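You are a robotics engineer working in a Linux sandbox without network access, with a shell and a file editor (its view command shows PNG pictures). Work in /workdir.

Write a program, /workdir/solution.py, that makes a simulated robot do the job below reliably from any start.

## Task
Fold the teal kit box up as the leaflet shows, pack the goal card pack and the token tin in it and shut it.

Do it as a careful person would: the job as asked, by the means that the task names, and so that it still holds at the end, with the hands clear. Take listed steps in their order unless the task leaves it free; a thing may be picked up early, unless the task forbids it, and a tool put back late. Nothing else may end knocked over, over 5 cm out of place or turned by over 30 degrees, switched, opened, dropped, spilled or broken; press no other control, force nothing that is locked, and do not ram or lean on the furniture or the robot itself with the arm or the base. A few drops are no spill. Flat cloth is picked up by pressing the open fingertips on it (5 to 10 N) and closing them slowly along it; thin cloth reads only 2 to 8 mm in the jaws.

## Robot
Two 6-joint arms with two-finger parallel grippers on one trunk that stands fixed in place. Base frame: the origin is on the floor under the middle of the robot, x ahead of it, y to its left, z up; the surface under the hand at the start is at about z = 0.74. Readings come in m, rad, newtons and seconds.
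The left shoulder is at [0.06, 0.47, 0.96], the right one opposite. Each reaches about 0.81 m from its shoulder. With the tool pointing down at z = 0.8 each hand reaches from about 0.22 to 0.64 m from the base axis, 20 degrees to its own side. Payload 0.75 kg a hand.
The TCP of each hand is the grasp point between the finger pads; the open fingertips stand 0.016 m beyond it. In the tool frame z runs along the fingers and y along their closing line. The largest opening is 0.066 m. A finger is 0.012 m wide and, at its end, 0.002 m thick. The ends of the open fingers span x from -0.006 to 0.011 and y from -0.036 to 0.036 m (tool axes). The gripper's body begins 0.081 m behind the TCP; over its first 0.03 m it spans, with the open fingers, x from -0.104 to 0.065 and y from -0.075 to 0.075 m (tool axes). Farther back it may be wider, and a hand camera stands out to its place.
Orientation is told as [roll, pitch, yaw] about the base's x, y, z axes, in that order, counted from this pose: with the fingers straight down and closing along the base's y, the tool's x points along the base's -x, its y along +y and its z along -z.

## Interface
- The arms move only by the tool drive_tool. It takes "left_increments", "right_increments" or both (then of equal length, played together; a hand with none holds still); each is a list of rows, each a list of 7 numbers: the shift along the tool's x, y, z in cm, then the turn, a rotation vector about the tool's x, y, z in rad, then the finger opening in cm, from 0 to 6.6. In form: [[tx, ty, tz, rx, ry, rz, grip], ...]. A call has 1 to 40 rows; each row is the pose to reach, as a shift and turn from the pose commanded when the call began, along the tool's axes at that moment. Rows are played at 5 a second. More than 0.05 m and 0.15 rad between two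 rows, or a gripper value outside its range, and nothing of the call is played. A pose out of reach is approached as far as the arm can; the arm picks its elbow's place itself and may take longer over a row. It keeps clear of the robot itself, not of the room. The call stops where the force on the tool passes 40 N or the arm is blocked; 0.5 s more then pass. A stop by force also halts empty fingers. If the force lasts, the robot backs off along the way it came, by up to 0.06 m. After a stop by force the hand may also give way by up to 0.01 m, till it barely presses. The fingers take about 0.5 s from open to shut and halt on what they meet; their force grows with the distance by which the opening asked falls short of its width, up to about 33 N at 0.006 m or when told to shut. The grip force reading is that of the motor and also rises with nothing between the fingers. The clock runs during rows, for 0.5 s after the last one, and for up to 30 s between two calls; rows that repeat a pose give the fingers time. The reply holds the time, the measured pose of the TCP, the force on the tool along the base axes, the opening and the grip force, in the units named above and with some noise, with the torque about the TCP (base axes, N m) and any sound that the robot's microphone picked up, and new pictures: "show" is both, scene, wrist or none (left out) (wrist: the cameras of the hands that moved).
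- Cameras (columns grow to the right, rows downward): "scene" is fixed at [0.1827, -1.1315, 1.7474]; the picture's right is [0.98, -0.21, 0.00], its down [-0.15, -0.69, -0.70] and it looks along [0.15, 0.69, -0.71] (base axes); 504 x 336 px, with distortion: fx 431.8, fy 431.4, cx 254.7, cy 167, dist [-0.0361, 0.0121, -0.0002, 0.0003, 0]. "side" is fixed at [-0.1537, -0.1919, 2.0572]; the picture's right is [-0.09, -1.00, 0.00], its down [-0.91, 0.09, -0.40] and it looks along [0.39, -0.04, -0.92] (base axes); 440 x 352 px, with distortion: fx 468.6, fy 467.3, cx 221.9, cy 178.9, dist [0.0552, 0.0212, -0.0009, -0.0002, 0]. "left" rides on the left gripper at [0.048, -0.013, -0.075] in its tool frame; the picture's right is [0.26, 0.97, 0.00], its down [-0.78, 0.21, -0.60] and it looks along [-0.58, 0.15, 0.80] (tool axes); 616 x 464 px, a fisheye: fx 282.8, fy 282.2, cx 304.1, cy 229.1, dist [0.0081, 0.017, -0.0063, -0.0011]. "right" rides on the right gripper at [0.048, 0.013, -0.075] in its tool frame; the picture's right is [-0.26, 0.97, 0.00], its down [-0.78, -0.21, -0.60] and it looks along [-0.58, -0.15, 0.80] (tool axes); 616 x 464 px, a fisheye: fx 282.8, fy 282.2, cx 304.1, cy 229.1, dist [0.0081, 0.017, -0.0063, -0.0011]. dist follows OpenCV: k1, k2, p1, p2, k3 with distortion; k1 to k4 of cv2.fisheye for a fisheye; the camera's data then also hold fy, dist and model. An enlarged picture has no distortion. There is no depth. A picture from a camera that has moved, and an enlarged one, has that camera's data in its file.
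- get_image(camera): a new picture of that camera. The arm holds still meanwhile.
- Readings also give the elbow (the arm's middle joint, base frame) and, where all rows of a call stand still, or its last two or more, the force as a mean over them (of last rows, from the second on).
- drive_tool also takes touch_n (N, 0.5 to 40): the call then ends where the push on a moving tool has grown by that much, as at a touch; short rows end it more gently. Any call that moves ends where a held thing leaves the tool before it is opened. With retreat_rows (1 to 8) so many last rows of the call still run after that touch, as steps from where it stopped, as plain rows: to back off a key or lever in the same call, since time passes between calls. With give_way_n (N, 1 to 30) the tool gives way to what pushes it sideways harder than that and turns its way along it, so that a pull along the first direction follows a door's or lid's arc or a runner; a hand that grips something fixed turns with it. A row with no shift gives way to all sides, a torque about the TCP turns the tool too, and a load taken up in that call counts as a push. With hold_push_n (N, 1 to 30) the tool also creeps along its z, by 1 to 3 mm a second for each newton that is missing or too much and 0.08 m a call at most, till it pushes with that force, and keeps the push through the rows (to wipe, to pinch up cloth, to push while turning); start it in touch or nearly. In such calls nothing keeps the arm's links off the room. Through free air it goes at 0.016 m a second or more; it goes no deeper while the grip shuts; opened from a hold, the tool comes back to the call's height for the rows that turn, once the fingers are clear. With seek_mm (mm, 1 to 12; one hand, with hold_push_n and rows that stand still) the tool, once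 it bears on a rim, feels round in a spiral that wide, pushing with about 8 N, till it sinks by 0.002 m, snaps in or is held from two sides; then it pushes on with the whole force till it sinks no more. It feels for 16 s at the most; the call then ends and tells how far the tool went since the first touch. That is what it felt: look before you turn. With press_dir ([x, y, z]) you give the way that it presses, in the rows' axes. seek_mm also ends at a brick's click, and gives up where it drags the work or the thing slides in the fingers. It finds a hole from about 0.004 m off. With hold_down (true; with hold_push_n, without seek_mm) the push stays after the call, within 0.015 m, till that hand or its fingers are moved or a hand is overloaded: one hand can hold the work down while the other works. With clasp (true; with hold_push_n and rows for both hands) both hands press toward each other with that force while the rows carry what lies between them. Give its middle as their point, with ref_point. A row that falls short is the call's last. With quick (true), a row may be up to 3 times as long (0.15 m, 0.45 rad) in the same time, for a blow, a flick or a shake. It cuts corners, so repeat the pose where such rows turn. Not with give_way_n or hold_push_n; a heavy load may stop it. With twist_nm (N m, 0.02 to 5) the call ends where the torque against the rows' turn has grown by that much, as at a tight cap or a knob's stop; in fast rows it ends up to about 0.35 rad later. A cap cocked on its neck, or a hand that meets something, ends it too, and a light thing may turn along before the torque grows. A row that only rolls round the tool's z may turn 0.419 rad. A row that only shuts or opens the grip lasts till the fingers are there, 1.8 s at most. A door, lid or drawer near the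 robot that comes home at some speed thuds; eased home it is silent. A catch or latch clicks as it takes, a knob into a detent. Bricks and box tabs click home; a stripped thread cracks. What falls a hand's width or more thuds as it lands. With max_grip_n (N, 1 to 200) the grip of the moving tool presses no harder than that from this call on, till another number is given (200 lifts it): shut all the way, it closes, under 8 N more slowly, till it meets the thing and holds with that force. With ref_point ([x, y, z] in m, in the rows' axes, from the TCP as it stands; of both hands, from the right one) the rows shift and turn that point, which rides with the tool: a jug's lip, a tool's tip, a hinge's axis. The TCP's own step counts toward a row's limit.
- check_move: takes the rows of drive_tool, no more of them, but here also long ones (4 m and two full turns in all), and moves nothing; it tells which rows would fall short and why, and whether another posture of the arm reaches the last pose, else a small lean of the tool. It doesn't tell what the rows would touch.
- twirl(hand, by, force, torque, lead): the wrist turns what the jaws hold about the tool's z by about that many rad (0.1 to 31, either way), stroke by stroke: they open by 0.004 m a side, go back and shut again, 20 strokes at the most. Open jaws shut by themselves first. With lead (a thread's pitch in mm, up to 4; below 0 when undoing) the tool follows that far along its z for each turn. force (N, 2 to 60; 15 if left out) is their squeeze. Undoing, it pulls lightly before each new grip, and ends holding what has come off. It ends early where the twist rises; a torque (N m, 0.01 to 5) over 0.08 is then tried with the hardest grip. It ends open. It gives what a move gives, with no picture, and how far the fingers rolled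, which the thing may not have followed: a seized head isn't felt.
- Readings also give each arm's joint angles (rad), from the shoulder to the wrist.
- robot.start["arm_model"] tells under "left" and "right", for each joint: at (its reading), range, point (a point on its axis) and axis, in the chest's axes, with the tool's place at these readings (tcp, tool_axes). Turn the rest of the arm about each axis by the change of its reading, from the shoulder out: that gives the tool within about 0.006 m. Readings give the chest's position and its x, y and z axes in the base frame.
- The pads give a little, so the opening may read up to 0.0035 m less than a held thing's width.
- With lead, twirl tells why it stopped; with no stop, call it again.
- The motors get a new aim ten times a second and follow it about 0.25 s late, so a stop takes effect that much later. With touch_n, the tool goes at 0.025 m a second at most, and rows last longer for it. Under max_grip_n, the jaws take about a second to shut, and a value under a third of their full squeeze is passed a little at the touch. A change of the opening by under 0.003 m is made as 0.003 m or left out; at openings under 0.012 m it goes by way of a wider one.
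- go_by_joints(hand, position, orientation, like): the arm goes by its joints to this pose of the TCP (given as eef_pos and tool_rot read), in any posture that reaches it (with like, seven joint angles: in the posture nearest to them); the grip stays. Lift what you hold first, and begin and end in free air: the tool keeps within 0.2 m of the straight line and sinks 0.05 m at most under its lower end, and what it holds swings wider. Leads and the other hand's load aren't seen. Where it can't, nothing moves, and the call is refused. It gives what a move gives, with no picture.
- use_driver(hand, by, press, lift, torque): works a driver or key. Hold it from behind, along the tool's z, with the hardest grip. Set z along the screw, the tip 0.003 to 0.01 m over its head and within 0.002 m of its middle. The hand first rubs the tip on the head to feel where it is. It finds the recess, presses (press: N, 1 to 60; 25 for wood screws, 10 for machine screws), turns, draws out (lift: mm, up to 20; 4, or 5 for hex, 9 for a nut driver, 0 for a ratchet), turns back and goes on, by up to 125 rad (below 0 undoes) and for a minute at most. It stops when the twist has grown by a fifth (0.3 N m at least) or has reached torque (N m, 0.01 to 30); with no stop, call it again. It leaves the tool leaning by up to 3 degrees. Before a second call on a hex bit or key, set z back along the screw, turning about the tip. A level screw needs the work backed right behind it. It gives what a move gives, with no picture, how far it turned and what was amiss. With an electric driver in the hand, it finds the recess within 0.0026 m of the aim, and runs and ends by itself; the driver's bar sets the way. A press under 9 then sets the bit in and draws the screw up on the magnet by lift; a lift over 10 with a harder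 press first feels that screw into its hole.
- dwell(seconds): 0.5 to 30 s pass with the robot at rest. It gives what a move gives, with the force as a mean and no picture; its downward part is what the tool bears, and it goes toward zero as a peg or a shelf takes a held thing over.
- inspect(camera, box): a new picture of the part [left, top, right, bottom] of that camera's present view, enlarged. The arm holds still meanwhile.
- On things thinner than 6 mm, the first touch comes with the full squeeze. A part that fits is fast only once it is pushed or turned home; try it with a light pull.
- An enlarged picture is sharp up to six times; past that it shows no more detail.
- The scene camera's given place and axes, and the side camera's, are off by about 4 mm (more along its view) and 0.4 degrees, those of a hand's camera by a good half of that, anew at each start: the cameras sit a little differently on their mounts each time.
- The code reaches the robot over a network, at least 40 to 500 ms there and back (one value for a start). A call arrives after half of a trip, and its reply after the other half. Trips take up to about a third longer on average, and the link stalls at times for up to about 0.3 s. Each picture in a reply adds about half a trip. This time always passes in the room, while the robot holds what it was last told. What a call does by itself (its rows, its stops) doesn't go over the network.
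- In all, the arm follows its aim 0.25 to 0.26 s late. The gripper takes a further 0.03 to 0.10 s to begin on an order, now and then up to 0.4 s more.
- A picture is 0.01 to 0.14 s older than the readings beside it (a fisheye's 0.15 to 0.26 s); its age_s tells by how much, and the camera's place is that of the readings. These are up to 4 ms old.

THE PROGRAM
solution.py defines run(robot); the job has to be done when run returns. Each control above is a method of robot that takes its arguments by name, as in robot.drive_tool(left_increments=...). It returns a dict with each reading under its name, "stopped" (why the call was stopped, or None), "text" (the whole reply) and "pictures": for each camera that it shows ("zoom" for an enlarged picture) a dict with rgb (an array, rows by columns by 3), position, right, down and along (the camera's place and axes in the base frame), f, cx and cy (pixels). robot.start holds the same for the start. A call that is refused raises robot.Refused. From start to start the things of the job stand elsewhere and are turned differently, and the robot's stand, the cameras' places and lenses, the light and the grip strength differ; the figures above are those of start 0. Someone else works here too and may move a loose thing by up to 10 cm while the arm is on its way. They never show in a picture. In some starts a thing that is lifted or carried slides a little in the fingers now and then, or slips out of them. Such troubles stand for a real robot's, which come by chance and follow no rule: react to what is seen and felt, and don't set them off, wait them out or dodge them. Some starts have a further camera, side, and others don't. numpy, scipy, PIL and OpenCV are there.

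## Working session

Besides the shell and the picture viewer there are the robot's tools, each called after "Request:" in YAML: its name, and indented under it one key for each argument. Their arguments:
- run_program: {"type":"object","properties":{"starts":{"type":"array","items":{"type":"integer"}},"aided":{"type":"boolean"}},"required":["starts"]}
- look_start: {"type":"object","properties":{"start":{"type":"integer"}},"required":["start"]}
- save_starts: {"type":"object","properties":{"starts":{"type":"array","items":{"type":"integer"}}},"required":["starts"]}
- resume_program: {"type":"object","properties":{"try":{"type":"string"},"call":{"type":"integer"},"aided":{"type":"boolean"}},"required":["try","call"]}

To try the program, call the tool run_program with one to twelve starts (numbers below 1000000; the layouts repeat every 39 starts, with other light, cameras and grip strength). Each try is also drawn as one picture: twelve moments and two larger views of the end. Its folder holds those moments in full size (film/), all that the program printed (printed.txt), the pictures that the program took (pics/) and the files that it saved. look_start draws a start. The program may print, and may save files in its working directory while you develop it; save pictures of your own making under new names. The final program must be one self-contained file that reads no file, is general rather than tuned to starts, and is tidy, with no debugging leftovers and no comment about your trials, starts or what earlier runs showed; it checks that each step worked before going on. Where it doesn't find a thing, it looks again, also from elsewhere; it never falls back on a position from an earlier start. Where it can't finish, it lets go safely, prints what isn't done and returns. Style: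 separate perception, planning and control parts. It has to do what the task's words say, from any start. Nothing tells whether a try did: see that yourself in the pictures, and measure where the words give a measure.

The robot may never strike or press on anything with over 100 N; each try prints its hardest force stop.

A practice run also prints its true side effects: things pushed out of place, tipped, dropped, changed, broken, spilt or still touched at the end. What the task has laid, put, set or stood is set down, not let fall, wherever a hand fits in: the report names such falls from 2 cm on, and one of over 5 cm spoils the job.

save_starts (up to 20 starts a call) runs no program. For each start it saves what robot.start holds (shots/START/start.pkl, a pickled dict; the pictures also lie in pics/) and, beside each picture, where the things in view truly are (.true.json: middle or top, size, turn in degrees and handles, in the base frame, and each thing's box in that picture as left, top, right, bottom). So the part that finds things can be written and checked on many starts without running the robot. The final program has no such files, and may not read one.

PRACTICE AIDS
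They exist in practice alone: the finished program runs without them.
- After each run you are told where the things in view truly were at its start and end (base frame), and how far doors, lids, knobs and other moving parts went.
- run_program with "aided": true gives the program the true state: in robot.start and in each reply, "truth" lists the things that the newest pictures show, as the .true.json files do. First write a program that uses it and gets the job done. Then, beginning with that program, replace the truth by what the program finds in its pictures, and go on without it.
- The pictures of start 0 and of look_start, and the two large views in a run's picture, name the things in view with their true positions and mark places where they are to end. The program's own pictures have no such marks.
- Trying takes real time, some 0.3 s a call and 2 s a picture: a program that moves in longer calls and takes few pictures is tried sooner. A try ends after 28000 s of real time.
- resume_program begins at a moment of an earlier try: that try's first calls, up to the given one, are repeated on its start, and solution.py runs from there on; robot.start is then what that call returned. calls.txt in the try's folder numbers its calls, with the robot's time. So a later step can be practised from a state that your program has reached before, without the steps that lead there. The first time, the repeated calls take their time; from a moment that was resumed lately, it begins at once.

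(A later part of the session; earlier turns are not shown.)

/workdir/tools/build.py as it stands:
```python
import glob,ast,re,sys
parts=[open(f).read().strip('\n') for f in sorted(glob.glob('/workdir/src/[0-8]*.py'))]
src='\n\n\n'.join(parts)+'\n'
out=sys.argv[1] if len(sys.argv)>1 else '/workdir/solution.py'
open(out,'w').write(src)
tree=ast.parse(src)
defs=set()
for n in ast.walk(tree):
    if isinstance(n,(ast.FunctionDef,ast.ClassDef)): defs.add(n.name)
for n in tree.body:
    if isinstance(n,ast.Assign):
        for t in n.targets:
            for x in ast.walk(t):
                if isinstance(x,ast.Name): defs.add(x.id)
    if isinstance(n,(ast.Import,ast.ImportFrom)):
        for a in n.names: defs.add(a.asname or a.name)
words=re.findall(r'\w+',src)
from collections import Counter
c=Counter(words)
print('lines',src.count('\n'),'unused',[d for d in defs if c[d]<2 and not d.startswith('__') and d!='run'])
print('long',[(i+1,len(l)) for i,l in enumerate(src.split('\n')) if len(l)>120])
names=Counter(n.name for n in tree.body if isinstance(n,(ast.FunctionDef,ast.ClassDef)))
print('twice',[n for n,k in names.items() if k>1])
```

```bash
cd /workdir && cat src/30_mover.py src/32_steps.py
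```

```text
# ======================================================================================
# Planning: waypoints
# ======================================================================================

TIP = vec(3, 0, 16)
FREE = (0, 0, 0)

Pose = namedtuple("Pose", "tcp axes grip force point")
Pose.__doc__ = "A hand's pose in the base frame, its opening, and the force that a point of it exerts."

Way = namedtuple("Way", "at axes point grip force step turn rows", defaults=(None,) * 5 + (20, 0.11, 1))
Way.__doc__ = """A waypoint in the box frame: the tool's point goes to a place with given axes, opening and force.
What is left out stays as it is; step (mm) and turn (rad) limit one row."""


class Mover:
    """Turns waypoints into rows of poses."""

    def __init__(self):
        self.work, self.clicks = Box(), 0
        self.pose = {hand: Pose(np.zeros(3), TOOL_DOWN, OPEN, np.zeros(3), TIP) for hand in HANDS}

    def goal(self, pose, way):
        point = pose.point if way.point is None else vec(*way.point)
        axes = pose.axes if way.axes is None else self.work.axes @ way.axes
        at = pose.tcp + pose.axes @ point if way.at is None else self.work.to_base(way.at)
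        force = pose.force if way.force is None else self.work.axes @ vec(*way.force)
        return Pose(at - axes @ point, axes, pose.grip if way.grip is None else way.grip, force, point)

    def legs(self, hand, ways):
        """Start, goal and number of rows for each waypoint."""
        pose, legs = self.pose[hand], []
        for way in ways:
            goal = self.goal(pose, way)
            shift = goal.tcp - pose.tcp + (goal.axes - pose.axes) @ goal.point
            size = max(way.rows, length(shift) / way.step, length((goal.force - pose.force) * (1, 1, 0.5)) / 3.5,
                       length(rotation_vector(pose.axes.T @ goal.axes)) / way.turn)
            legs.append((pose, goal, int(np.ceil(size - 1e-6))))
            pose = goal
        return legs

    @staticmethod
    def between(start, goal, share):
        axes = start.axes @ rotation(rotation_vector(start.axes.T @ goal.axes) * share)
        at = (1 - share) * (start.tcp + start.axes @ goal.point) + share * (goal.tcp + goal.axes @ goal.point)
        return goal._replace(tcp=at - axes @ goal.point, axes=axes, force=start.force + (goal.force - start.force) * share)

    def move(self, **ways):
        """Move one hand or both; lists of equal length keep in step. Options of drive_tool may come along."""
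        options = {key: ways.pop(key) for key in list(ways) if key not in HANDS}
        legs = {hand: self.legs(hand, ways[hand]) for hand in ways}
        counts = {hand: [leg[2] for leg in legs[hand]] for hand in ways}
        if len(ways) == 2 and len(legs[LEFT]) == len(legs[RIGHT]):
            counts = dict.fromkeys(HANDS, np.maximum(*counts.values()))
        self.play({hand: [self.between(start, goal, (i + 1) / count)
                          for (start, goal, _), count in zip(legs[hand], counts[hand]) for i in range(count)]
                   for hand in ways}, **options)

    def go(self, hand, *ways, **options):
        self.move(**{hand: ways}, **options)

    def bracing(self, hand, force=FREE):
        """The waypoint for a hand that holds the box down while the other one pushes with a force.

        It eases off where it feels more than it is meant to bear.
        """
        weight = -self.pose[hand].force[2]
        weight = np.clip(weight - 0.7 * (self.load(hand) - 25), min(weight, 15), weight)
        return Way(force=(-0.6 * force[0], -0.6 * force[1], -weight))

    def aim(self, hand):
        """Where the hand's working point is meant to be, in the box frame."""
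        pose = self.pose[hand]
        return self.work.to_own(pose.tcp + pose.axes @ pose.point)


# ======================================================================================
# Planning: the hands' moves for each fold
# ======================================================================================

PRESS = 21.0
SHUT = 0.0
HEEL, TOE = (9, 0, 16), (-3, 0, 16)     # the fingertips' edges that touch first when the tool is pitched
ROLLED = 57                             # the most that a hand can roll with a fingertip on the table


def springy(angle):
    """The part of a first fold that springs back."""
    return min(angle, 22.5 + 0.325 * (angle - 22.5))


def direction(degrees, s=1):
    """A direction in the v-z plane, counted from the v axis (s = 1) or from its opposite (s = -1)."""
    return vec(0, s * cos(degrees), sin(degrees))


class Crease(namedtuple("Crease", "pivot flat raised radius offset stiffness rest lowest")):
    """A panel that a fingertip pushes round its crease, from the direction flat toward raised.

    The fingertip stays at a radius from the crease and an offset behind the panel.
    """

    def axes(self, angle):
        flat, raised = vec(*self.flat), vec(*self.raised)
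        return np.array([cos(angle) * flat + sin(angle) * raised, cos(angle) * raised - sin(angle) * flat,
                         np.cross(flat, raised)])

    def at(self, angle):
        point = self.pivot + vec(self.radius, -self.offset, 0) @ self.axes(angle)
        return np.maximum(point, (-np.inf, -np.inf, self.lowest))

    def angle_at(self, point):
        along, above, _ = self.axes(0) @ (point - self.pivot)
        return wrap((np.arctan2(above, along) + np.arctan2(self.offset, self.radius)) / DEG - 90) + 90

    def force(self, angle):
        return vec(0, self.stiffness * np.clip(angle - self.rest, 0, springy(angle)) / self.radius, 0)


def press_on(spot, force=PRESS):
    return [Way(spot + 28 * UP, step=14), Way(spot + 8 * UP, step=10), Way(spot, step=3), Way(force=-force * UP)]


def lift_off(spot, height=90):
    return [Way(force=FREE), Way(spot + 25 * UP, step=10), Way(spot + height * UP)]


def capped(vector, limit):
    return vector * min(1, limit / (length(vector) + 1e-9))


def swing(hands, hand, crease, angles, limit=6, posture=lambda angle: Way()):
    """Push a panel through the angles or till it jams, adding the force that turns out to be missing.

    Returns the last angle, and the last force in the crease's axes.
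    """
    extra, patience = np.zeros(3), ATTEMPTS
    while len(angles):
        angle, axes = angles[0], crease.axes(angles[0])
        own = np.clip(axes @ extra, (-limit, -limit, -2), (0, limit, 2))    # none of it goes toward the panel's edge
        force = (crease.force(angle) + own) @ axes
        hands.move(**{hand: [posture(angle)._replace(at=crease.at(angle), force=force, step=3.5)],
                      OTHER[hand]: [hands.bracing(OTHER[hand], force)]})
        if hands.tip(OTHER[hand])[2] > hands.aim(OTHER[hand])[2] + 8 or hands.load(OTHER[hand]) < 7:
            raise Trouble("the box isn't held down")
        if hands.load(hand) > 9 + 3 * limit:
            break
        extra, reached = own @ axes + 0.7 * hands.missing(hand), crease.angle_at(hands.tip(hand))
        if patience and reached + 12 < angle < 135:
            patience -= 1
        else:
            angles = [later for later in angles[1:] if later > reached + 3]
    return angle, axes @ force


def overfold(hands, hand, crease, first, peak, back, limit=6, posture=lambda angle: Way(), lift=0):
    """Bend a crease so far that it stays where it should, and let it spring back.

    The finger lifts on its way back, so that it can't unbend a panel whose edge it has passed.
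    """
    first = min(max(first, crease.rest - 15), peak - 30)
    angles = [*np.linspace(first, peak - 21, int((peak - 21 - first) / 17) + 2), peak - 14, peak - 7, peak, peak]
    peak, force = swing(hands, hand, crease, angles, limit, posture)
    ways = [posture(angle)._replace(at=crease.at(angle) + rise * UP, force=share * force @ crease.axes(angle), step=5)
            for angle, share, rise in zip(np.linspace(peak, back, 4)[1:], (0.5, 0.2, 0), (lift / 2, lift, lift))]
    hands.move(**{hand: ways, OTHER[hand]: [hands.bracing(OTHER[hand], way.force) for way in ways]})


def strain(hands, steps, limit, tries=1):
    """Take both hands through pairs of waypoints, adding the forces that turn out to be missing."""
    extra = {hand: np.zeros(3) for hand in HANDS}
    for ways in steps:
        guided = [hand for hand, way in ways.items() if way.at is not None]
        for _ in range(tries):
            hands.move(**{hand: [way._replace(force=way.force + extra[hand])] for hand, way in ways.items()})
            for hand in guided:
                extra[hand] = capped(extra[hand] + 0.65 * hands.missing(hand), limit)
            if all(length(hands.tip(hand) - hands.aim(hand)) < 5 for hand in guided):
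                break


def on_lid(u, radius, angle):
    return vec(u, LID_V, 2) + radius * direction(angle)


def crease_lid(hands, peak):
    """Lift the lid by its flap, beyond the table's end, while the back wall is held down."""
    u, spot = 30, vec(-55, 98, 2)

    def arc(first, last, count, step):
        return [Way(on_lid(u, 147, angle) - 5 * UP, step=step) for angle in np.linspace(first, last, count)]

    hands.approach(left=Way((u, 305, 110), attitude(0, 0, -55), (3, 33, 16), OPEN),
                   right=Way(spot + (0, -30, 80), attitude(90, 42), HEEL, SHUT))
    hands.move(left=[Way((u, 305, 40)), Way((u, 300, -14), step=8), Way((u, 262, -14), step=8)],
               right=press_on(spot, 14))
    hands.go(LEFT, *arc(0, peak, 13, 10), Way(), *arc(peak, 25, 7, 14), Way((u, 305, 70), step=12))
    hands.move(left=[Way((u, 305, 150))], right=lift_off(spot))


OVER_LID = Way((0, 140, 110), attitude(-90, 5), TIP, SHUT)
FRONT_RIDGE, RIDGE_PRESS = vec(0, -62, 45), 15.0
OVER_RIDGE = Way(FRONT_RIDGE + (0, -10, 70), attitude(-90, -40), TOE, OPEN)


def reach_under(hands, panel, ways):
    """Get the right hand's lower finger under a panel. Pressing the creased lid down tips the blank up for that."""
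    if hands.work[panel] < 28:
        hands.go(LEFT, Way(on_lid(0, 40, 50), step=15), *[Way(on_lid(0, 40, a), step=5) for a in (35, 20, 7)],
                 Way(force=-2 * UP))
    hands.go(RIGHT, *ways)
    if hands.work[panel] < 28:
        hands.go(LEFT, Way(force=FREE), *[Way(on_lid(0, 40, a), step=5) for a in (25, 45)], Way((0, 140, 75), step=15))


def fold_side(hands, s, peak):
    def posture(angle):
        """The upper finger comes down once the side has passed it, which leaves room for the other hand."""
        grip = np.interp(angle, (75, 110), (OPEN, 46))
        return Way(point=(3, -grip / 2 - 2, 4), grip=grip)

    name, v, spot = SIDE_NAME[s] + " side", -58, vec(-29 * s, 24, 2)
    hands.approach(left=OVER_LID, right=Way((143 * s, v - 36, 110), attitude(27 * s, 0, ROLLED), (3, -35, 4), OPEN))
    reach_under(hands, name, [Way((143 * s, v - 36, 30), step=15), Way((142 * s, v - 34, 11), step=8),
                              Way((122 * s, v, 8), step=8)])
    hands.go(LEFT, Way(spot + 65 * UP, attitude(-90, 20), HEEL, 52), *press_on(spot))
    crease = Crease((FLOOR_U * s, v, MID), (s, 0, 0), UP, 29, 9.35, 3.4, hands.work[name], 8)
    overfold(hands, RIGHT, crease, 30, peak, 80, 6, posture, 24)
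    hands.move(left=lift_off(spot), right=[Way((120 * s, v, 62), step=6), Way((125 * s, v, 110))])


def fold_ear(hands, s, f, peak):
    """Push the front (f = -1) or back (f = 1) ear of a side round, while the other hand holds the opposite wall."""
    hand, name = (LEFT if f > 0 else RIGHT), f"{SIDE_NAME[s]} {END_NAME[f]} ear"
    side, spot, press = min(hands.work[SIDE_NAME[s] + " side"], 88), vec(0, -92 * f, 2), PRESS
    holder = Way(spot + 90 * UP, attitude(90 * f, 20), HEEL, OPEN)
    rise = max(90 - side, 18)       # keeps the ear's tip out of the slots in the floor
    if hands.work.rolled():
        holder, spot, press, rise = OVER_RIDGE, FRONT_RIDGE, RIDGE_PRESS, 4
    inward = vec(-s * cos(rise), 0, sin(rise))
    pivot = vec(FLOOR_U * s, EAR_V * f, MID) + 17 * vec(s * cos(side), 0, sin(side))
    crease = Crease(pivot, (0, f, 0), inward, 35, 8, 1.1, hands.work[name], 10)

    def posture(angle):
        lean = vec(s * np.interp(angle, (25, 90, 150), (23, 0, -20)), f * np.interp(angle, (0, 70), (10, 20)))
        return Way(axes=leaning(-55 * f * (s > 0), length(lean), np.arctan2(lean[1], lean[0]) / DEG))

    first = max(crease.rest - 25, 0)
    entry = crease._replace(offset=22).at(first)
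    hands.approach(**{hand: Way(entry + 90 * UP, posture(first).axes, (3, 0, 14), SHUT), OTHER[hand]: holder})
    hands.move(**{hand: [Way(entry + 40 * UP), Way(entry, step=10)], OTHER[hand]: press_on(spot, press)})
    overfold(hands, hand, crease, first + 20, peak, 70, 3, posture)
    clear = crease._replace(offset=16).at(65)
    hands.move(**{hand: [Way(clear, step=6), Way(clear + 90 * UP, step=15)], OTHER[hand]: lift_off(spot)})


def on_inner_wall(wall, top, inner, radius):
    """A point in the inner wall at given hinge angles, and the direction in which folding moves it."""
    point = vec(0, -FLOOR_V, MID) + WALL * direction(wall, -1) + WALL_TOP * direction(wall + top, -1)
    return point + radius * direction(wall + top + inner, -1), direction(wall + top + inner + 90, -1)


def crease_inner_wall(hands):
    """Pinch the inner wall and turn it up, so that it will lean inward once the front wall stands."""
    pinch = vec(0, -141, 28)

    def turned(wall, top, inner, share=1.0):
        return Way(on_inner_wall(wall, top, inner, 19.6)[0], attitude(0, 0, 90 - wall - top - inner), TIP,
                   force=-2.8 * share * UP, step=4, turn=0.1)

    hands.approach(left=OVER_LID, right=Way((0, -205, 80), attitude(0, 0, ROLLED), (3, -33, 16), OPEN))
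    reach_under(hands, "front wall", [Way((0, -200, 38), step=12), Way(pinch, step=10)])
    hands.move(left=[Way((0, 170, 130))],
               right=[*[Way(pinch, point=(3, -w / 2, 16), grip=w) for w in (55, 44, 33, 22, 12)],
                      Way(pinch, point=(3, -1, 16), grip=SHUT, rows=4)])
    hands.go(RIGHT, turned(8, 16, 28), turned(3, 20, 50), turned(2, 22, 75), turned(2, 22, 95), Way(rows=2),
             turned(2, 12, 75, 0.5), turned(2, 4, 52, 0), Way(grip=30, rows=3))
    hands.go(RIGHT, Way(hands.aim(RIGHT) + (0, -25, 40), step=10), Way(hands.aim(RIGHT) + (0, -40, 80)))


def rolled(u, top, inner):
    """The right hand with one fingertip on the inner wall and the other behind the upright front wall."""
    height, radius = 27, 30
    point, push = on_inner_wall(90, top, inner, radius)
    force = 3.6 * max(inner - 54, 0) / radius * push
    raising = point[2] * force[1] - (point[1] + FLOOR_V) * force[2]
    force += (0, max(140 - raising, 0) / height, 0)
    upper, lower = point - MID * push + (u, 0, 0), vec(u, -FLOOR_V - MID, height)
    span = upper - lower
    return Way((upper + lower) / 2, attitude(0, 0, min(np.arctan2(span[2], span[1]) / DEG, ROLLED)), TIP,
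               length(span), force, 4, 0.1)


ROLL_DOWN = (-58, 43, 24, 34, 4), (-58, 37, 14, 31, 7), (-59, 31, 8, 28, 10), (-60, 27, 4, 24, 11)


def roll_front(hands, u):
    """Raise the front wall and roll the inner wall down over the ears; the right hand ends up pinching both.

    Meanwhile the wall has to lean out a little: leaning in, it would keep the sides from coming upright.
    """
    def toward(v, z):
        """The ears give way only bit by bit, so the hand is never sent far below where it is."""
        return u, v, max(z, hands.tip(RIGHT)[2] - 15)

    spot, lean = vec(-6, 34, 2), 4
    hands.approach(left=OVER_LID, right=Way((u, -175, 90), attitude(0, 0, ROLLED), (3, -33, 16), OPEN))
    reach_under(hands, "front wall", [Way((u, -175, 60)), Way((u, -98, 18), step=10)])
    hands.go(LEFT, Way(spot + 80 * UP, attitude(-90, 31), HEEL, SHUT), *press_on(spot))
    crease = Crease((u, -FLOOR_V, MID), (0, -1, 0), UP, 28, 2, 3.4, hands.work["front wall"], 5)
    swing(hands, RIGHT, crease, (45, 60, 73, 82), 4)
    push = vec(0, 4.5, 0)
    hands.move(left=[hands.bracing(LEFT, push)], right=[Way((u, -69, 35), force=push, step=3), Way(rows=2)])
    hands.work = hands.work.shifted((0, np.clip(hands.tip(RIGHT)[1] + FLOOR_V, -4, 8) - lean, 0))
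    hands.go(RIGHT, *[Way((u, -FLOOR_V, 36), point=(3, -grip / 2, 16), grip=grip, force=0.7 * push)
                      for grip in (59, 52, 46)])
    ways = [rolled(u, 0, 60), rolled(u, 3, 75)]
    strain(hands, ({RIGHT: way, LEFT: hands.bracing(LEFT, way.force)} for way in ways), 2)
    for v, z, roll, grip, weight in ROLL_DOWN:
        if hands.width(RIGHT) > hands.pose[RIGHT].grip + 4:
            raise Trouble("the inner wall is wedged between the fingers")
        force = vec(0, 1.5 - 0.5 * weight, -weight)
        hands.move(left=[hands.bracing(LEFT, force)],
                   right=[Way(toward(v, z), attitude(0, 0, roll), TIP, grip, force, 2, 0.05)])
    for _ in range(2 * ATTEMPTS):
        hands.go(RIGHT, Way(grip=SHUT, rows=6))
        width = hands.width(RIGHT)
        if width < 11:
            break
        hands.go(RIGHT, Way(toward(width / 2 - FLOOR_V, 20), force=(0, -1, -10), grip=width + 6, rows=4))
    if hands.tip(RIGHT)[2] > 36:
        raise Trouble("the inner wall doesn't pass the ears")
    pinch = vec(u, lean - 68.5, np.clip(hands.tip(RIGHT)[2], 5, 25))
    hands.move(left=[Way(force=FREE), Way(spot + (0, 8, 20), step=10), Way(spot + (-20, 30, 65))],
               right=[Way(pinch + (0, 2, 0), force=FREE), Way(pinch, attitude(0, 0, 3)), Way(pinch, attitude())])
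    if hands.width(RIGHT) > 14:
        raise Trouble("the inner wall doesn't go down")


def lock_front(hands):
    """Roll the front wall over and press on its ridge till the tabs click home."""
    def press(hand, spot, force):
        hands.go(hand, Way(spot + 30 * UP), Way(spot + 8 * UP, step=8), Way(spot, step=2), Way(force=-force * UP))

    u, posture, clicks = 50, leaning(-90, 18, 170), hands.clicks
    pinched = not hands.work.rolled()
    if pinched:
        roll_front(hands, u)
        hands.go(LEFT, Way((-62, 55, 80), posture, TIP))
    else:
        hands.approach(left=Way((-62, -50, 110), posture, TIP, SHUT), right=Way((u, -68, 110), attitude(), TIP, SHUT))
    v = hands.tip(RIGHT)[1] + 0.5
    press(LEFT, vec(-62, v, 47), 18)
    for force in (18, 25, 28) * pinched:
        hands.go(LEFT, Way(force=-force * UP))
        hands.go(RIGHT, Way(grip=12, rows=5))
        if hands.clicks > clicks:
            break
        hands.go(RIGHT, Way(grip=SHUT, rows=4))
    if pinched:
        hands.go(RIGHT, Way(grip=30, rows=3), Way((u, v, 85), step=12))
    if hands.clicks < clicks + 2:
        hands.go(RIGHT, Way(grip=SHUT, rows=2))
        press(RIGHT, vec(u, v, 46), 18)
        hands.move(**{hand: [Way(force=-27 * UP), Way(rows=3)] for hand in HANDS})
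        hands.go(RIGHT, *lift_off(vec(u, v, 46), 40))
    hands.move(left=[Way(force=FREE)], right=[Way((u + 15, v - 45, 115))])
    hands.go(LEFT, Way((-64, v, 72), step=10), Way((-70, 70, 130)))


ABOVE_LID = Way((0, 155, 105), attitude(0, 0, 32), TIP, SHUT)


def hold_lid(hands, u=0):
    """Press the lid flat; the box tips up, and the hand passes between its back ears."""
    hands.go(RIGHT, Way(on_lid(u, 61, 40), step=12), *[Way(on_lid(u, 61, a), step=6) for a in (28, 14, 0)],
             Way(force=-PRESS * UP))


def free_lid(hands):
    hands.go(RIGHT, Way(force=FREE), *[Way(on_lid(0, 61, a), step=7) for a in (14, 28, 45)], ABOVE_LID._replace(step=12))


def fold_wing(hands, s, peak):
    def posture(angle):
        """The upper finger comes down once the wing has passed it, which leaves room for the other hand."""
        grip = np.interp(angle, (60, 100), (56, 40))
        return Way(point=(3, grip / 2 + 2, 4), grip=grip)

    name, v = SIDE_NAME[s] + " wing", 220
    hands.approach(left=Way((126 * s, v + 50, 140), attitude(-22 * s, 0, -ROLLED), (3, 30, 4), 56), right=ABOVE_LID)
    hands.go(LEFT, Way((128 * s, v + 50, 55), step=15), Way((124 * s, v + 30, 35), step=10), Way((110 * s, v, 11), step=8))
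    hold_lid(hands, 9 * (s < 0))
    crease = Crease((WING_U * s, v, MID), (s, 0, 0), UP, 26, 9.35, 3.2, hands.work[name], 11)
    overfold(hands, LEFT, crease, 35, peak, 95, 6, posture, 18)
    hands.move(left=[Way((100 * s, v, 60), step=6), Way((100 * s, v + 30, 130))], right=[hands.bracing(RIGHT)])
    free_lid(hands)


def fold_flap(hands, peak):
    u = 46
    hands.approach(left=Way((u, 320, 130), attitude(0, 0, -ROLLED), (3, 34, 15), OPEN), right=ABOVE_LID)
    hands.go(LEFT, Way((u, 330, 45), step=15), Way((u, 274, 10), step=8))
    hold_lid(hands)
    overfold(hands, LEFT, Crease((u, FLAP_V, MID), (0, 1, 0), UP, 26, 2.35, 3.2, hands.work["flap"], 2), 35, peak, 60)
    hands.move(left=[Way((u, 285, 45), step=6), Way((u, 300, 130))], right=[hands.bracing(RIGHT)])
    free_lid(hands)


def behind_lid(wall, lid, radius, offset=2.5):
    """A point behind the lid at given hinge angles, and the direction in which shutting moves it."""
    push = direction(wall + lid + 90)
    return vec(0, FLOOR_V, MID) + WALL * direction(wall) + radius * direction(wall + lid) - offset * push, push


def raise_back_wall(hands):
    """Slide the fingertips down behind the lid and push the back wall upright."""
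    spot = vec(0, -18, 2)
    hands.approach(left=Way((0, 310, 130), attitude(-90, 49), TOE, SHUT),
                   right=Way(spot + 110 * UP, attitude(-90, -24), TOE, OPEN))
    hands.move(left=[Way((0, 290, 35), step=15), Way((0, 215, 20), step=8)], right=press_on(spot))
    hands.go(LEFT, *[Way(behind_lid(wall, lid, 100)[0], step=8) for wall, lid in ((0, 24), (3, 37), (5, 50), (7, 58))],
             Way(behind_lid(7, 58, 60)[0], step=8), Way(behind_lid(7, 58, 30)[0], force=(0, -2, 0), step=6),
             Way((0, 116, 10), force=(0, -3, 0), step=4))

    def pushed(angle, radius=33, share=1.0):
        push = direction(angle + 90)
        force = share * (3.4 * springy(angle) / radius * push - (0, 1.5 * (angle < 40), 0))
        return Way(vec(0, FLOOR_V, MID) + radius * direction(angle) - (6 - angle / 18) * push, force=force, step=4)

    ways = [pushed(22, 38), pushed(34, 35), pushed(50), pushed(70), pushed(90), pushed(93)]
    strain(hands, ({LEFT: way, RIGHT: hands.bracing(RIGHT, way.force)} for way in ways), 5)
    hands.move(left=[pushed(80, share=0.6), pushed(60, share=0.2), pushed(40, share=0), Way((0, 150, 35))],
               right=[hands.bracing(RIGHT)])
    hands.move(left=[Way((0, 230, 90)), Way((0, 250, 200))], right=lift_off(spot, 110))


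def spanning(lid, force):
    """The left hand with its lower finger behind the upright back wall and its upper one on the lid."""
    points = np.array([behind_lid(90, lid, radius, 2.35)[0] for radius in np.linspace(40, 66, 261)])
    back = FLOOR_V + MID - points[:, 1]
    down = np.sqrt(np.maximum((OPEN + 1) ** 2 - back ** 2, 0))
    i = np.abs(points[:, 2] - down - (24 + 0.4 * (90 - lid))).argmin()
    return Way(points[i], attitude(0, 0, -np.arctan2(down[i], back[i]) / DEG), force=vec(*force), step=3, turn=0.06)


def shut_lid(hands):
    """Bring the lid over, bend the flap in behind the front wall and press the lid home."""
    def pushed(wall, lid, roll):
        point, push = behind_lid(wall, lid, 58, 2.35)
        return Way(point, attitude(0, 0, -roll), force=3.4 * max(lid - 33, 0) / 58 * push, step=5)

    edge = vec(0, -45, 46)
    if hands.work.shut():
        hands.approach(right=OVER_RIDGE._replace(at=edge + 80 * UP, axes=attitude(-90, -25)))
        hands.go(RIGHT, Way(edge + 45 * UP), Way(edge, step=4), Way(force=-16 * UP), Way(rows=3), *lift_off(edge))
        return
    hands.approach(left=Way((0, 240, 200), attitude(0, 0, -48), (3, -34, 16), OPEN), right=OVER_RIDGE)
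    hands.move(left=[Way((0, 200, 120)), Way((0, 160, 100))], right=press_on(FRONT_RIDGE, RIDGE_PRESS))
    hands.go(LEFT, pushed(35, 28, 48), pushed(48, 33, 48), pushed(60, 38, 46), pushed(75, 44, 42), pushed(85, 50, 38),
             pushed(90, 56, 35), spanning(62, (0, -1.5, -1.6)))
    hands.move(left=[Way(force=-1.6 * UP)], right=[Way(force=FREE)])
    hands.go(RIGHT, Way((0, -68, 54), step=5), Way((0, -84, 57), step=6), Way((0, -95, 70), attitude(-90, -25), step=8))
    tucks = [(62, -76, 68, 0, 1.6), (62, -69, 63, 1.5, 1.6), (62, -62, 59, 2.8, 1.6), (62, -57, 56, 3.2, 1.6),
             (62, -57, 56, 3.2, 1.6), (67, -56, 51, 3.5, 3), (72, -56, 50, 3.5, 7), (77, -57, 50, 4, 9), (81, -61, 50, 3, 10)]
    strain(hands, [{LEFT: spanning(lid, (0, -push, -weight)),
                    RIGHT: Way((0, v, z), force=vec(0, push, 0.2 * weight * (lid > 62)), step=3)}
                   for lid, v, z, push, weight in tucks], 4)
    hands.move(left=[spanning(86, (0, 0, -10))], right=[Way((0, -75, 53), force=FREE, step=4)])
    hands.go(RIGHT, Way((0, -75, 85), step=8), Way(edge + 39 * UP, step=8), Way(edge, step=4), Way(force=-6 * UP))
    start = hands.aim(LEFT)
    hands.go(LEFT, Way(force=FREE), Way(start + (0, 10, 25), step=4), Way(start + (0, 90, 120)))
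    hands.go(RIGHT, Way(force=FREE), Way(edge + 14 * UP, step=2), Way(edge + 54 * UP, step=8), Way((0, -120, 130)))
```

```bash
cd /workdir && cat src/33_stages.py src/36_views.py; python3 tools/build.py /tmp/sol_test.py
```

```text
class Stage(namedtuple("Stage", "name step supports goals peak clicks needs", defaults=(None, 0, ()))):
    """A fold: its moves, the points of the box that need table under them, and (least, aim, most) for hinges.

    The first of the goals is the hinge that the step bends up to the peak angle, if it has one.
    Some folds are also heard to click home, and some need earlier folds to be still in place.
    """

    @property
    def hinge(self):
        return next(iter(self.goals), None)

    def act(self, hands, more=0):
        if self.peak is None:
            return self.step(hands)
        return self.step(hands, peak=min(self.peak + more, 22.5 + 1.5 * self.goals[self.hinge][2], 185))

    def expected(self, box):
        return box.folded({hinge: aim for hinge, (_, aim, _) in self.goals.items()}).settled()

    def done(self, box, slack=0):
        """Whether the goals are met; bending a crease again can't make up for too much."""
        return all(least - slack <= box[hinge] and (self.peak or box[hinge] <= most + slack)
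                   for hinge, (least, _, most) in self.goals.items())


PASSING = 172.0     # how far from the box's middle a hand passes the raised lid


def reach_in(hands):
    """Stands for packing when the box's place is chosen: both hands reach the floor, and one can pass the lid."""
    for u in (-38, 27):
        hands.approach(**{hand: Way((u, 0, 8), attitude(), TIP, OPEN) for hand in HANDS})
    for v in (20, 150):
        hands.approach(left=Way((PASSING, v, 60), attitude(-90), TIP, OPEN))


def make_stages():
    """The folds in the leaflet's order. Creases of the lid can only be bent while the back wall lies flat."""
    floor, tipped = [(84, 80), (-84, 80)], [(0, 165), (80, 120), (-80, 120)]
    stages = [Stage("crease the lid", crease_lid, [(-55, 115), (0, 150)], {"lid": (17, 24, 45)}, 72)]
    stages += [Stage(f"raise the {SIDE_NAME[s]} side", partial(fold_side, s=s), tipped,
                     {SIDE_NAME[s] + " side": (least, 82, 98)}, 158) for s, least in ((1, 80), (-1, 74))]
    for f, goal, peak in ((1, (82, 88, 105), 165), (-1, (70, 81, 95), 155)):
        stages += [Stage(f"turn in the {name} {END_NAME[f]} ear", partial(fold_ear, s=s, f=f), [(40, 105), (-40, 105)],
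                         {f"{name} {END_NAME[f]} ear": goal}, peak) for s, name in SIDE_NAME.items()]
    stages += [
        Stage("crease the inner wall", crease_inner_wall, tipped, {"inner wall": (35, 54, 130)}),
        Stage("lock the front wall", lock_front, tipped,
              {"front wall": (80, 89, 98), "inner wall": (70, 92, 125), "wall top": (55, 88, 110)},
              clicks=2, needs=FRONT_EARS)]
    stages += [Stage(f"turn in the {SIDE_NAME[s]} wing", partial(fold_wing, s=s), [(80, 235), (-80, 235)],
                     {SIDE_NAME[s] + " wing": (85, 91, 115)}, 172) for s in (-1, 1)]
    return stages + [
        Stage("turn in the flap", fold_flap, [(70, 250), (-70, 250)], {"flap": (48, 60, 80)}, 113, needs=WINGS),
        Stage("raise the back wall", raise_back_wall, floor, {"back wall": (28, 43, 95)},
              needs=(*BACK_EARS, *WINGS, "flap")),
        Stage("pack the box", reach_in, floor, {}),
        Stage("shut the lid", shut_lid, floor, {"back wall": (80, 87, 98), "lid": (89, 94, 105)})]


STAGES = make_stages()


# ======================================================================================
# Planning: the hands' moves for shifting things
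# ======================================================================================

GRIP_FORCE, DRAG_WEIGHT = 10.0, 17.0
HOVER = 75.0


class Hold(namedtuple("Hold", "hand way grips")):
    """How a hand takes something, in that thing's own frame: between the fingers, or pressing on it."""

    def kind(self, work):
        return work.name, self.hand, self.grips, *self.way.at[:2]


def fingertip(pitch):
    return TIP if pitch == 0 else HEEL if pitch > 0 else TOE


def pinches_on_side(s, offsets=(0,), leans=(0,)):
    """Ways to pinch a side, at offsets along it and with the wrist leant inward; that also sets it upright."""
    return [[Hold(hand, Way(vec(s * FLOOR_U, v, 18), attitude(90 * f, pitch, -s * f * lean), TIP, 56), True)]
            for hand, f, pitch, v, lean in product(HANDS, (-1, 1), (-20, 0, 20), offsets, leans)]


def holds_on_box(box):
    """Ways to take the box: one hand pinches a side that stands, or else both press on the ends of flat walls."""
    def pressing(hand, v, postures):
        return [Hold(hand, Way(vec(u, v, 2), attitude(*angles), fingertip(angles[1]), SHUT), False)
                for u in (-72, 72) for angles in postures]

    holds = [hold for s, name in SIDE_NAME.items() if box[name + " side"] > 58 for hold in pinches_on_side(s)]
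    return holds or list(product(pressing(LEFT, 93, [(-90, 22, 0), (-90, 35, 0), (0, 0, -15), (0, -15, -15), (0, 20, -15)]),
                                 pressing(RIGHT, -93, [(90, 22, 0), (90, 35, 0), (0, 0, 20), (0, -15, 20), (0, 20, 20)])))


def holds_on_top(thing):
    """Ways to press both fingertips on a thing's top; they slip if the hand leans farther."""
    return [Hold(hand, Way((thing.base + THING_HEIGHT - 1) * UP, attitude(heading, pitch), HEEL, 30), False)
            for hand in HANDS for heading in ([0] if thing.round else range(0, 180, 30)) for pitch in (15, 35)]


def grips_on(thing):
    """Ways to take a thing between the fingers."""
    def way(pitch):
        return Way((thing.base + 3 + 6 * abs(sin(pitch)) + 5 * cos(pitch)) * UP, attitude(90, pitch), (3, 0, 11), OPEN)

    return [Hold(hand, way(pitch), True) for hand in HANDS for pitch in (-15, 0, 15, 28, 40, 50)]


def hover(hold):
    return hold.way._replace(at=hold.way.at + HOVER * UP - (*(HOVER / 2 * hold.way.axes[:2, 2]), 0), grip=OPEN)


def between_places(first, last, step=10.0):
    count = int(max(length(last[:2] - first[:2]), 1.5 * abs(last[2] - first[2])) / step) + 2
    return np.linspace(first, last, count)


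def ridden(work, hold, place, **changes):
    """The waypoint that takes the held work to a place."""
    moved = work.moved(place)
    return Way(work.to_own(moved.to_base(hold.way.at)), work.axes.T @ moved.axes @ hold.way.axes, **changes)


def dragging(work, hold, place):
    """The force with which a hand that presses on the work takes it toward a place."""
    friction = 0.33 if isinstance(work, Box) else 0.22
    return (not hold.grips) * DRAG_WEIGHT * (friction * capped((ridden(work, hold, place).at - hold.way.at) / 10, 1) - UP)


def slide(hands, holds, place):
    """Press on the work, and slide it over the table to a place."""
    work = hands.work
    holds = {hold.hand: hold for hold in holds}
    pushes = {hand: dragging(work, hold, place) for hand, hold in holds.items()}
    ends = {hand: ridden(work, hold, place, force=pushes[hand]) for hand, hold in holds.items()}
    hands.move(**{hand: [Way(grip=hold.way.grip), Way(hold.way.at + 50 * UP, hold.way.axes), *press_on(hold.way.at, DRAG_WEIGHT)]
                  for hand, hold in holds.items()})
    hands.move(**{hand: [ridden(work, hold, p, force=pushes[hand]) for p in between_places(work.place, place)] + [Way()]
                  for hand, hold in holds.items()})
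    for _ in range(3):
        if max(length((ends[hand].at - hands.tip(hand))[:2]) for hand in holds) > 4:
            pushes = {hand: pushes[hand] + capped(hands.missing(hand) * (1, 1, 0), 1.5) for hand in holds}
            hands.move(**{hand: [Way(force=pushes[hand], rows=2)] for hand in holds})
    hands.move(**{hand: [Way(force=-DRAG_WEIGHT * UP), *lift_off(ends[hand].at, HOVER)] for hand in holds})


def tow(hands, hold, place):
    """Pinch a side of the box and draw the box to a place."""
    work, hand, at = hands.work, hold.hand, hold.way.at
    end, back = ridden(work, hold, place), -hold.way.axes[:, 2]
    hands.go(hand, Way(at + 50 * back, hold.way.axes, grip=hold.way.grip), Way(at + 30 * back, rows=2), Way(at, step=8), Way())
    if length(hands.tip(hand) - at) > 15:
        raise Trouble("the fingers don't get to the side of the box")
    hands.go(hand, Way(grip=SHUT, rows=5), max_grip_n=2 * GRIP_FORCE)
    ways = [ridden(work, hold, p) for p in between_places(work.place, place)]
    hands.go(hand, *[way._replace(at=way.at + 3 * UP) for way in ways], Way(), end, Way(grip=hold.way.grip, rows=5),
             Way(end.at - 40 * end.axes[:, 2], step=10), Way(end.at + HOVER * UP), max_grip_n=200)


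def transfer(hands, hold, route, base):
    """Grip the work, carry it along a route of (x, y, yaw, height) and set it down on a surface at height base."""
    work, hand, at = hands.work, hold.hand, hold.way.at

    def carried_to(place, height, step, slack=0):
        way = ridden(work, hold, place, step=step)
        return way._replace(at=way.at + (height - work.base) * UP + slack)

    hands.go(hand, Way(at + 50 * UP, hold.way.axes), Way(at + 24 * UP, step=12, rows=3), Way(rows=2))
    hands.go(hand, Way(at + 0.8 * (hands.aim(hand) - hands.tip(hand)), step=6), Way(rows=2))
    hands.go(hand, Way(grip=SHUT, rows=6), max_grip_n=GRIP_FORCE)
    if not -6 < hands.width(hand) - 2 * work.half[0] < 0.7:
        hands.go(hand, Way(grip=OPEN, rows=3), Way(at + HOVER * UP, step=12), max_grip_n=200)
        raise Trouble(f"the fingers haven't got the {work.name} alone")
    hands.holding = hand
    place = route[-1, :3]
    slack = hands.tip(hand) - at
    hands.go(hand, *[carried_to(row[:3], row[3], 14) for row in route], carried_to(place, route[-1, 3] - 6, 2), Way(rows=2))
    slack = work.axes.T @ work.moved(place).axes @ slack + 0.8 * (hands.aim(hand) - hands.tip(hand))
    hands.go(hand, carried_to(place, base + 8, 8, slack), carried_to(place, base - 2, 2, slack), Way(rows=2))
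    hands.holding = None
    hands.go(hand, Way(grip=min(2 * work.half[0] + 9, OPEN), rows=4), carried_to(place, base + 25, 5, slack),
             carried_to(place, base + HOVER, 14), max_grip_n=200)
GROUND = Box()

# Shifts from the left hand's lookout, and its heading, pitch and roll, for the pictures that calibrate it.
SURVEY = [((-10, 10, -85), (0, 0, -50)), ((-20, 0, -105), (30, 10, -25)), ((-10, 20, -75), (-15, -20, 0)),
          ((10, 40, -85), (-70, -5, 0)), ((0, 20, -75), (-90, 45, 0)), ((0, 20, -45), (-125, 15, 0)),
          ((-40, 0, -105), (-20, 25, 0)), ((0, 0, 0), (0, 0, 0))]


def lookouts(box, shift=(0, 0, 0), angles=(0, 0, 0)):
    """Waypoints in the base frame from which the hands' cameras see the box; the right mirrors the left."""
    x, z = np.clip(box.place[0], 290, 400), max(215, box.outline()[:, 2].max() - TABLE + 55)
    nearest, ways = SHOULDER[LEFT][1] - np.sqrt(585 ** 2 - z ** 2 - (x - SHOULDER[LEFT][0]) ** 2), {}
    for hand, s, aside in ((LEFT, 1, 150), (RIGHT, -1, 110)):
        at = vec(x, max(s * box.place[1] + aside, nearest), z) + shift
        ways[hand] = Way(at * (1, s, 1), attitude(*vec(*angles) * (s, 1, s)), TIP, OPEN, FREE)
    return ways


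def nodding(box, pitch, outward=0):
    """The lookouts, with the hands pitched about their wrists."""
    return lookouts(box, (216 * sin(pitch), outward, 0), (0, pitch, 0))


def aside(box, hand, work):
    """Where an idle hand waits, in the frame of the work."""
    way = lookouts(box)[hand]
    at = GROUND.to_base((310, 320 * np.sign(SHOULDER[hand][1]), way.at[2]))
    return way._replace(at=work.to_own(at), axes=work.axes.T @ way.axes)


lines 2377 unused []
long [(330, 125), (654, 122), (809, 121), (888, 123), (1223, 121), (1234, 123), (1307, 126), (1413, 124), (1414, 122), (1449, 122), (1458, 129), (1473, 127), (1499, 124), (1597, 126), (1628, 125), (1823, 134), (1999, 124), (2065, 124), (2295, 122), (2326, 122)]
twice []
```

```bash
cd /workdir && cp -r src /tmp/src_095 && grep -n '.\{121,\}' src/*.py
```

```text
src/10_models.py:244:        return self.moved((*after.to_base(before.to_own(self.origin))[:2], self.place[2] + after.place[2] - before.place[2]))
src/22_tracker.py:152:    return fit_box(views, box.settled(), np.r_[20, 20, 8, [0.5 if hinge in held else 4 for hinge in HINGES]], reaches).box
src/26_scene.py:70:    facing = outer - inner if thing.round else np.sign(inner) * (np.abs(inner / (*(thing.half - width), np.inf)) > 0.999)
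src/30_mover.py:46:        return goal._replace(tcp=at - axes @ goal.point, axes=axes, force=start.force + (goal.force - start.force) * share)
src/32_steps.py:305:    hands.go(RIGHT, Way(force=FREE), *[Way(on_lid(0, 61, a), step=7) for a in (14, 28, 45)], ABOVE_LID._replace(step=12))
src/32_steps.py:316:    hands.go(LEFT, Way((128 * s, v + 50, 55), step=15), Way((124 * s, v + 30, 35), step=10), Way((110 * s, v, 11), step=8))
src/32_steps.py:389:             (62, -57, 56, 3.2, 1.6), (67, -56, 51, 3.5, 3), (72, -56, 50, 3.5, 7), (77, -57, 50, 4, 9), (81, -61, 50, 3, 10)]
src/33_stages.py:96:    return holds or list(product(pressing(LEFT, 93, [(-90, 22, 0), (-90, 35, 0), (0, 0, -15), (0, -15, -15), (0, 20, -15)]),
src/33_stages.py:97:                                 pressing(RIGHT, -93, [(90, 22, 0), (90, 35, 0), (0, 0, 20), (0, -15, 20), (0, 20, 20)])))
src/33_stages.py:132:    return (not hold.grips) * DRAG_WEIGHT * (friction * capped((ridden(work, hold, place).at - hold.way.at) / 10, 1) - UP)
src/33_stages.py:141:    hands.move(**{hand: [Way(grip=hold.way.grip), Way(hold.way.at + 50 * UP, hold.way.axes), *press_on(hold.way.at, DRAG_WEIGHT)]
src/33_stages.py:156:    hands.go(hand, Way(at + 50 * back, hold.way.axes, grip=hold.way.grip), Way(at + 30 * back, rows=2), Way(at, step=8), Way())
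src/33_stages.py:182:    hands.go(hand, *[carried_to(row[:3], row[3], 14) for row in route], carried_to(place, route[-1, 3] - 6, 2), Way(rows=2))
src/34_planner.py:91:        self.cloud, commanded = (points[thinned(points, 16 if solid else 1)] for points in map(np.vstack, (cloud, commanded)))
src/34_planner.py:122:            margins[good] = np.minimum(margins[good], weight * (obstacle.distance(carried(points, places[good])).min(1) - 6))
src/34_planner.py:317:                score = min(margin + 6, at_start, 20) - 0.02 * abs(end[2] - start[2]) - 0.04 * tilt(hold) - self.distrust(hold, thing)
src/50_control.py:109:        rows = {hand + "_increments": [[*(shift @ tool_pose(self.reply, hand)[1] * share / 10).tolist(), 0, 0, 0, grip / 10]
src/50_control.py:175:        shortfalls = np.array(re.findall(r"short by ([\d.]+) m and ([\d.]+) rad", self.reply["text"]), float).reshape(-1, 2)
src/60_job.py:181:            shift = thing and planner.shift(thing, planner.parking(stages, self.box, thing), self.box, self.others(thing))
src/60_job.py:212:            if stage.done(self.box, 2 * max(tries - 2, 0)) and (self.hands.clicks >= clicks + stage.clicks or tries >= 3):
```

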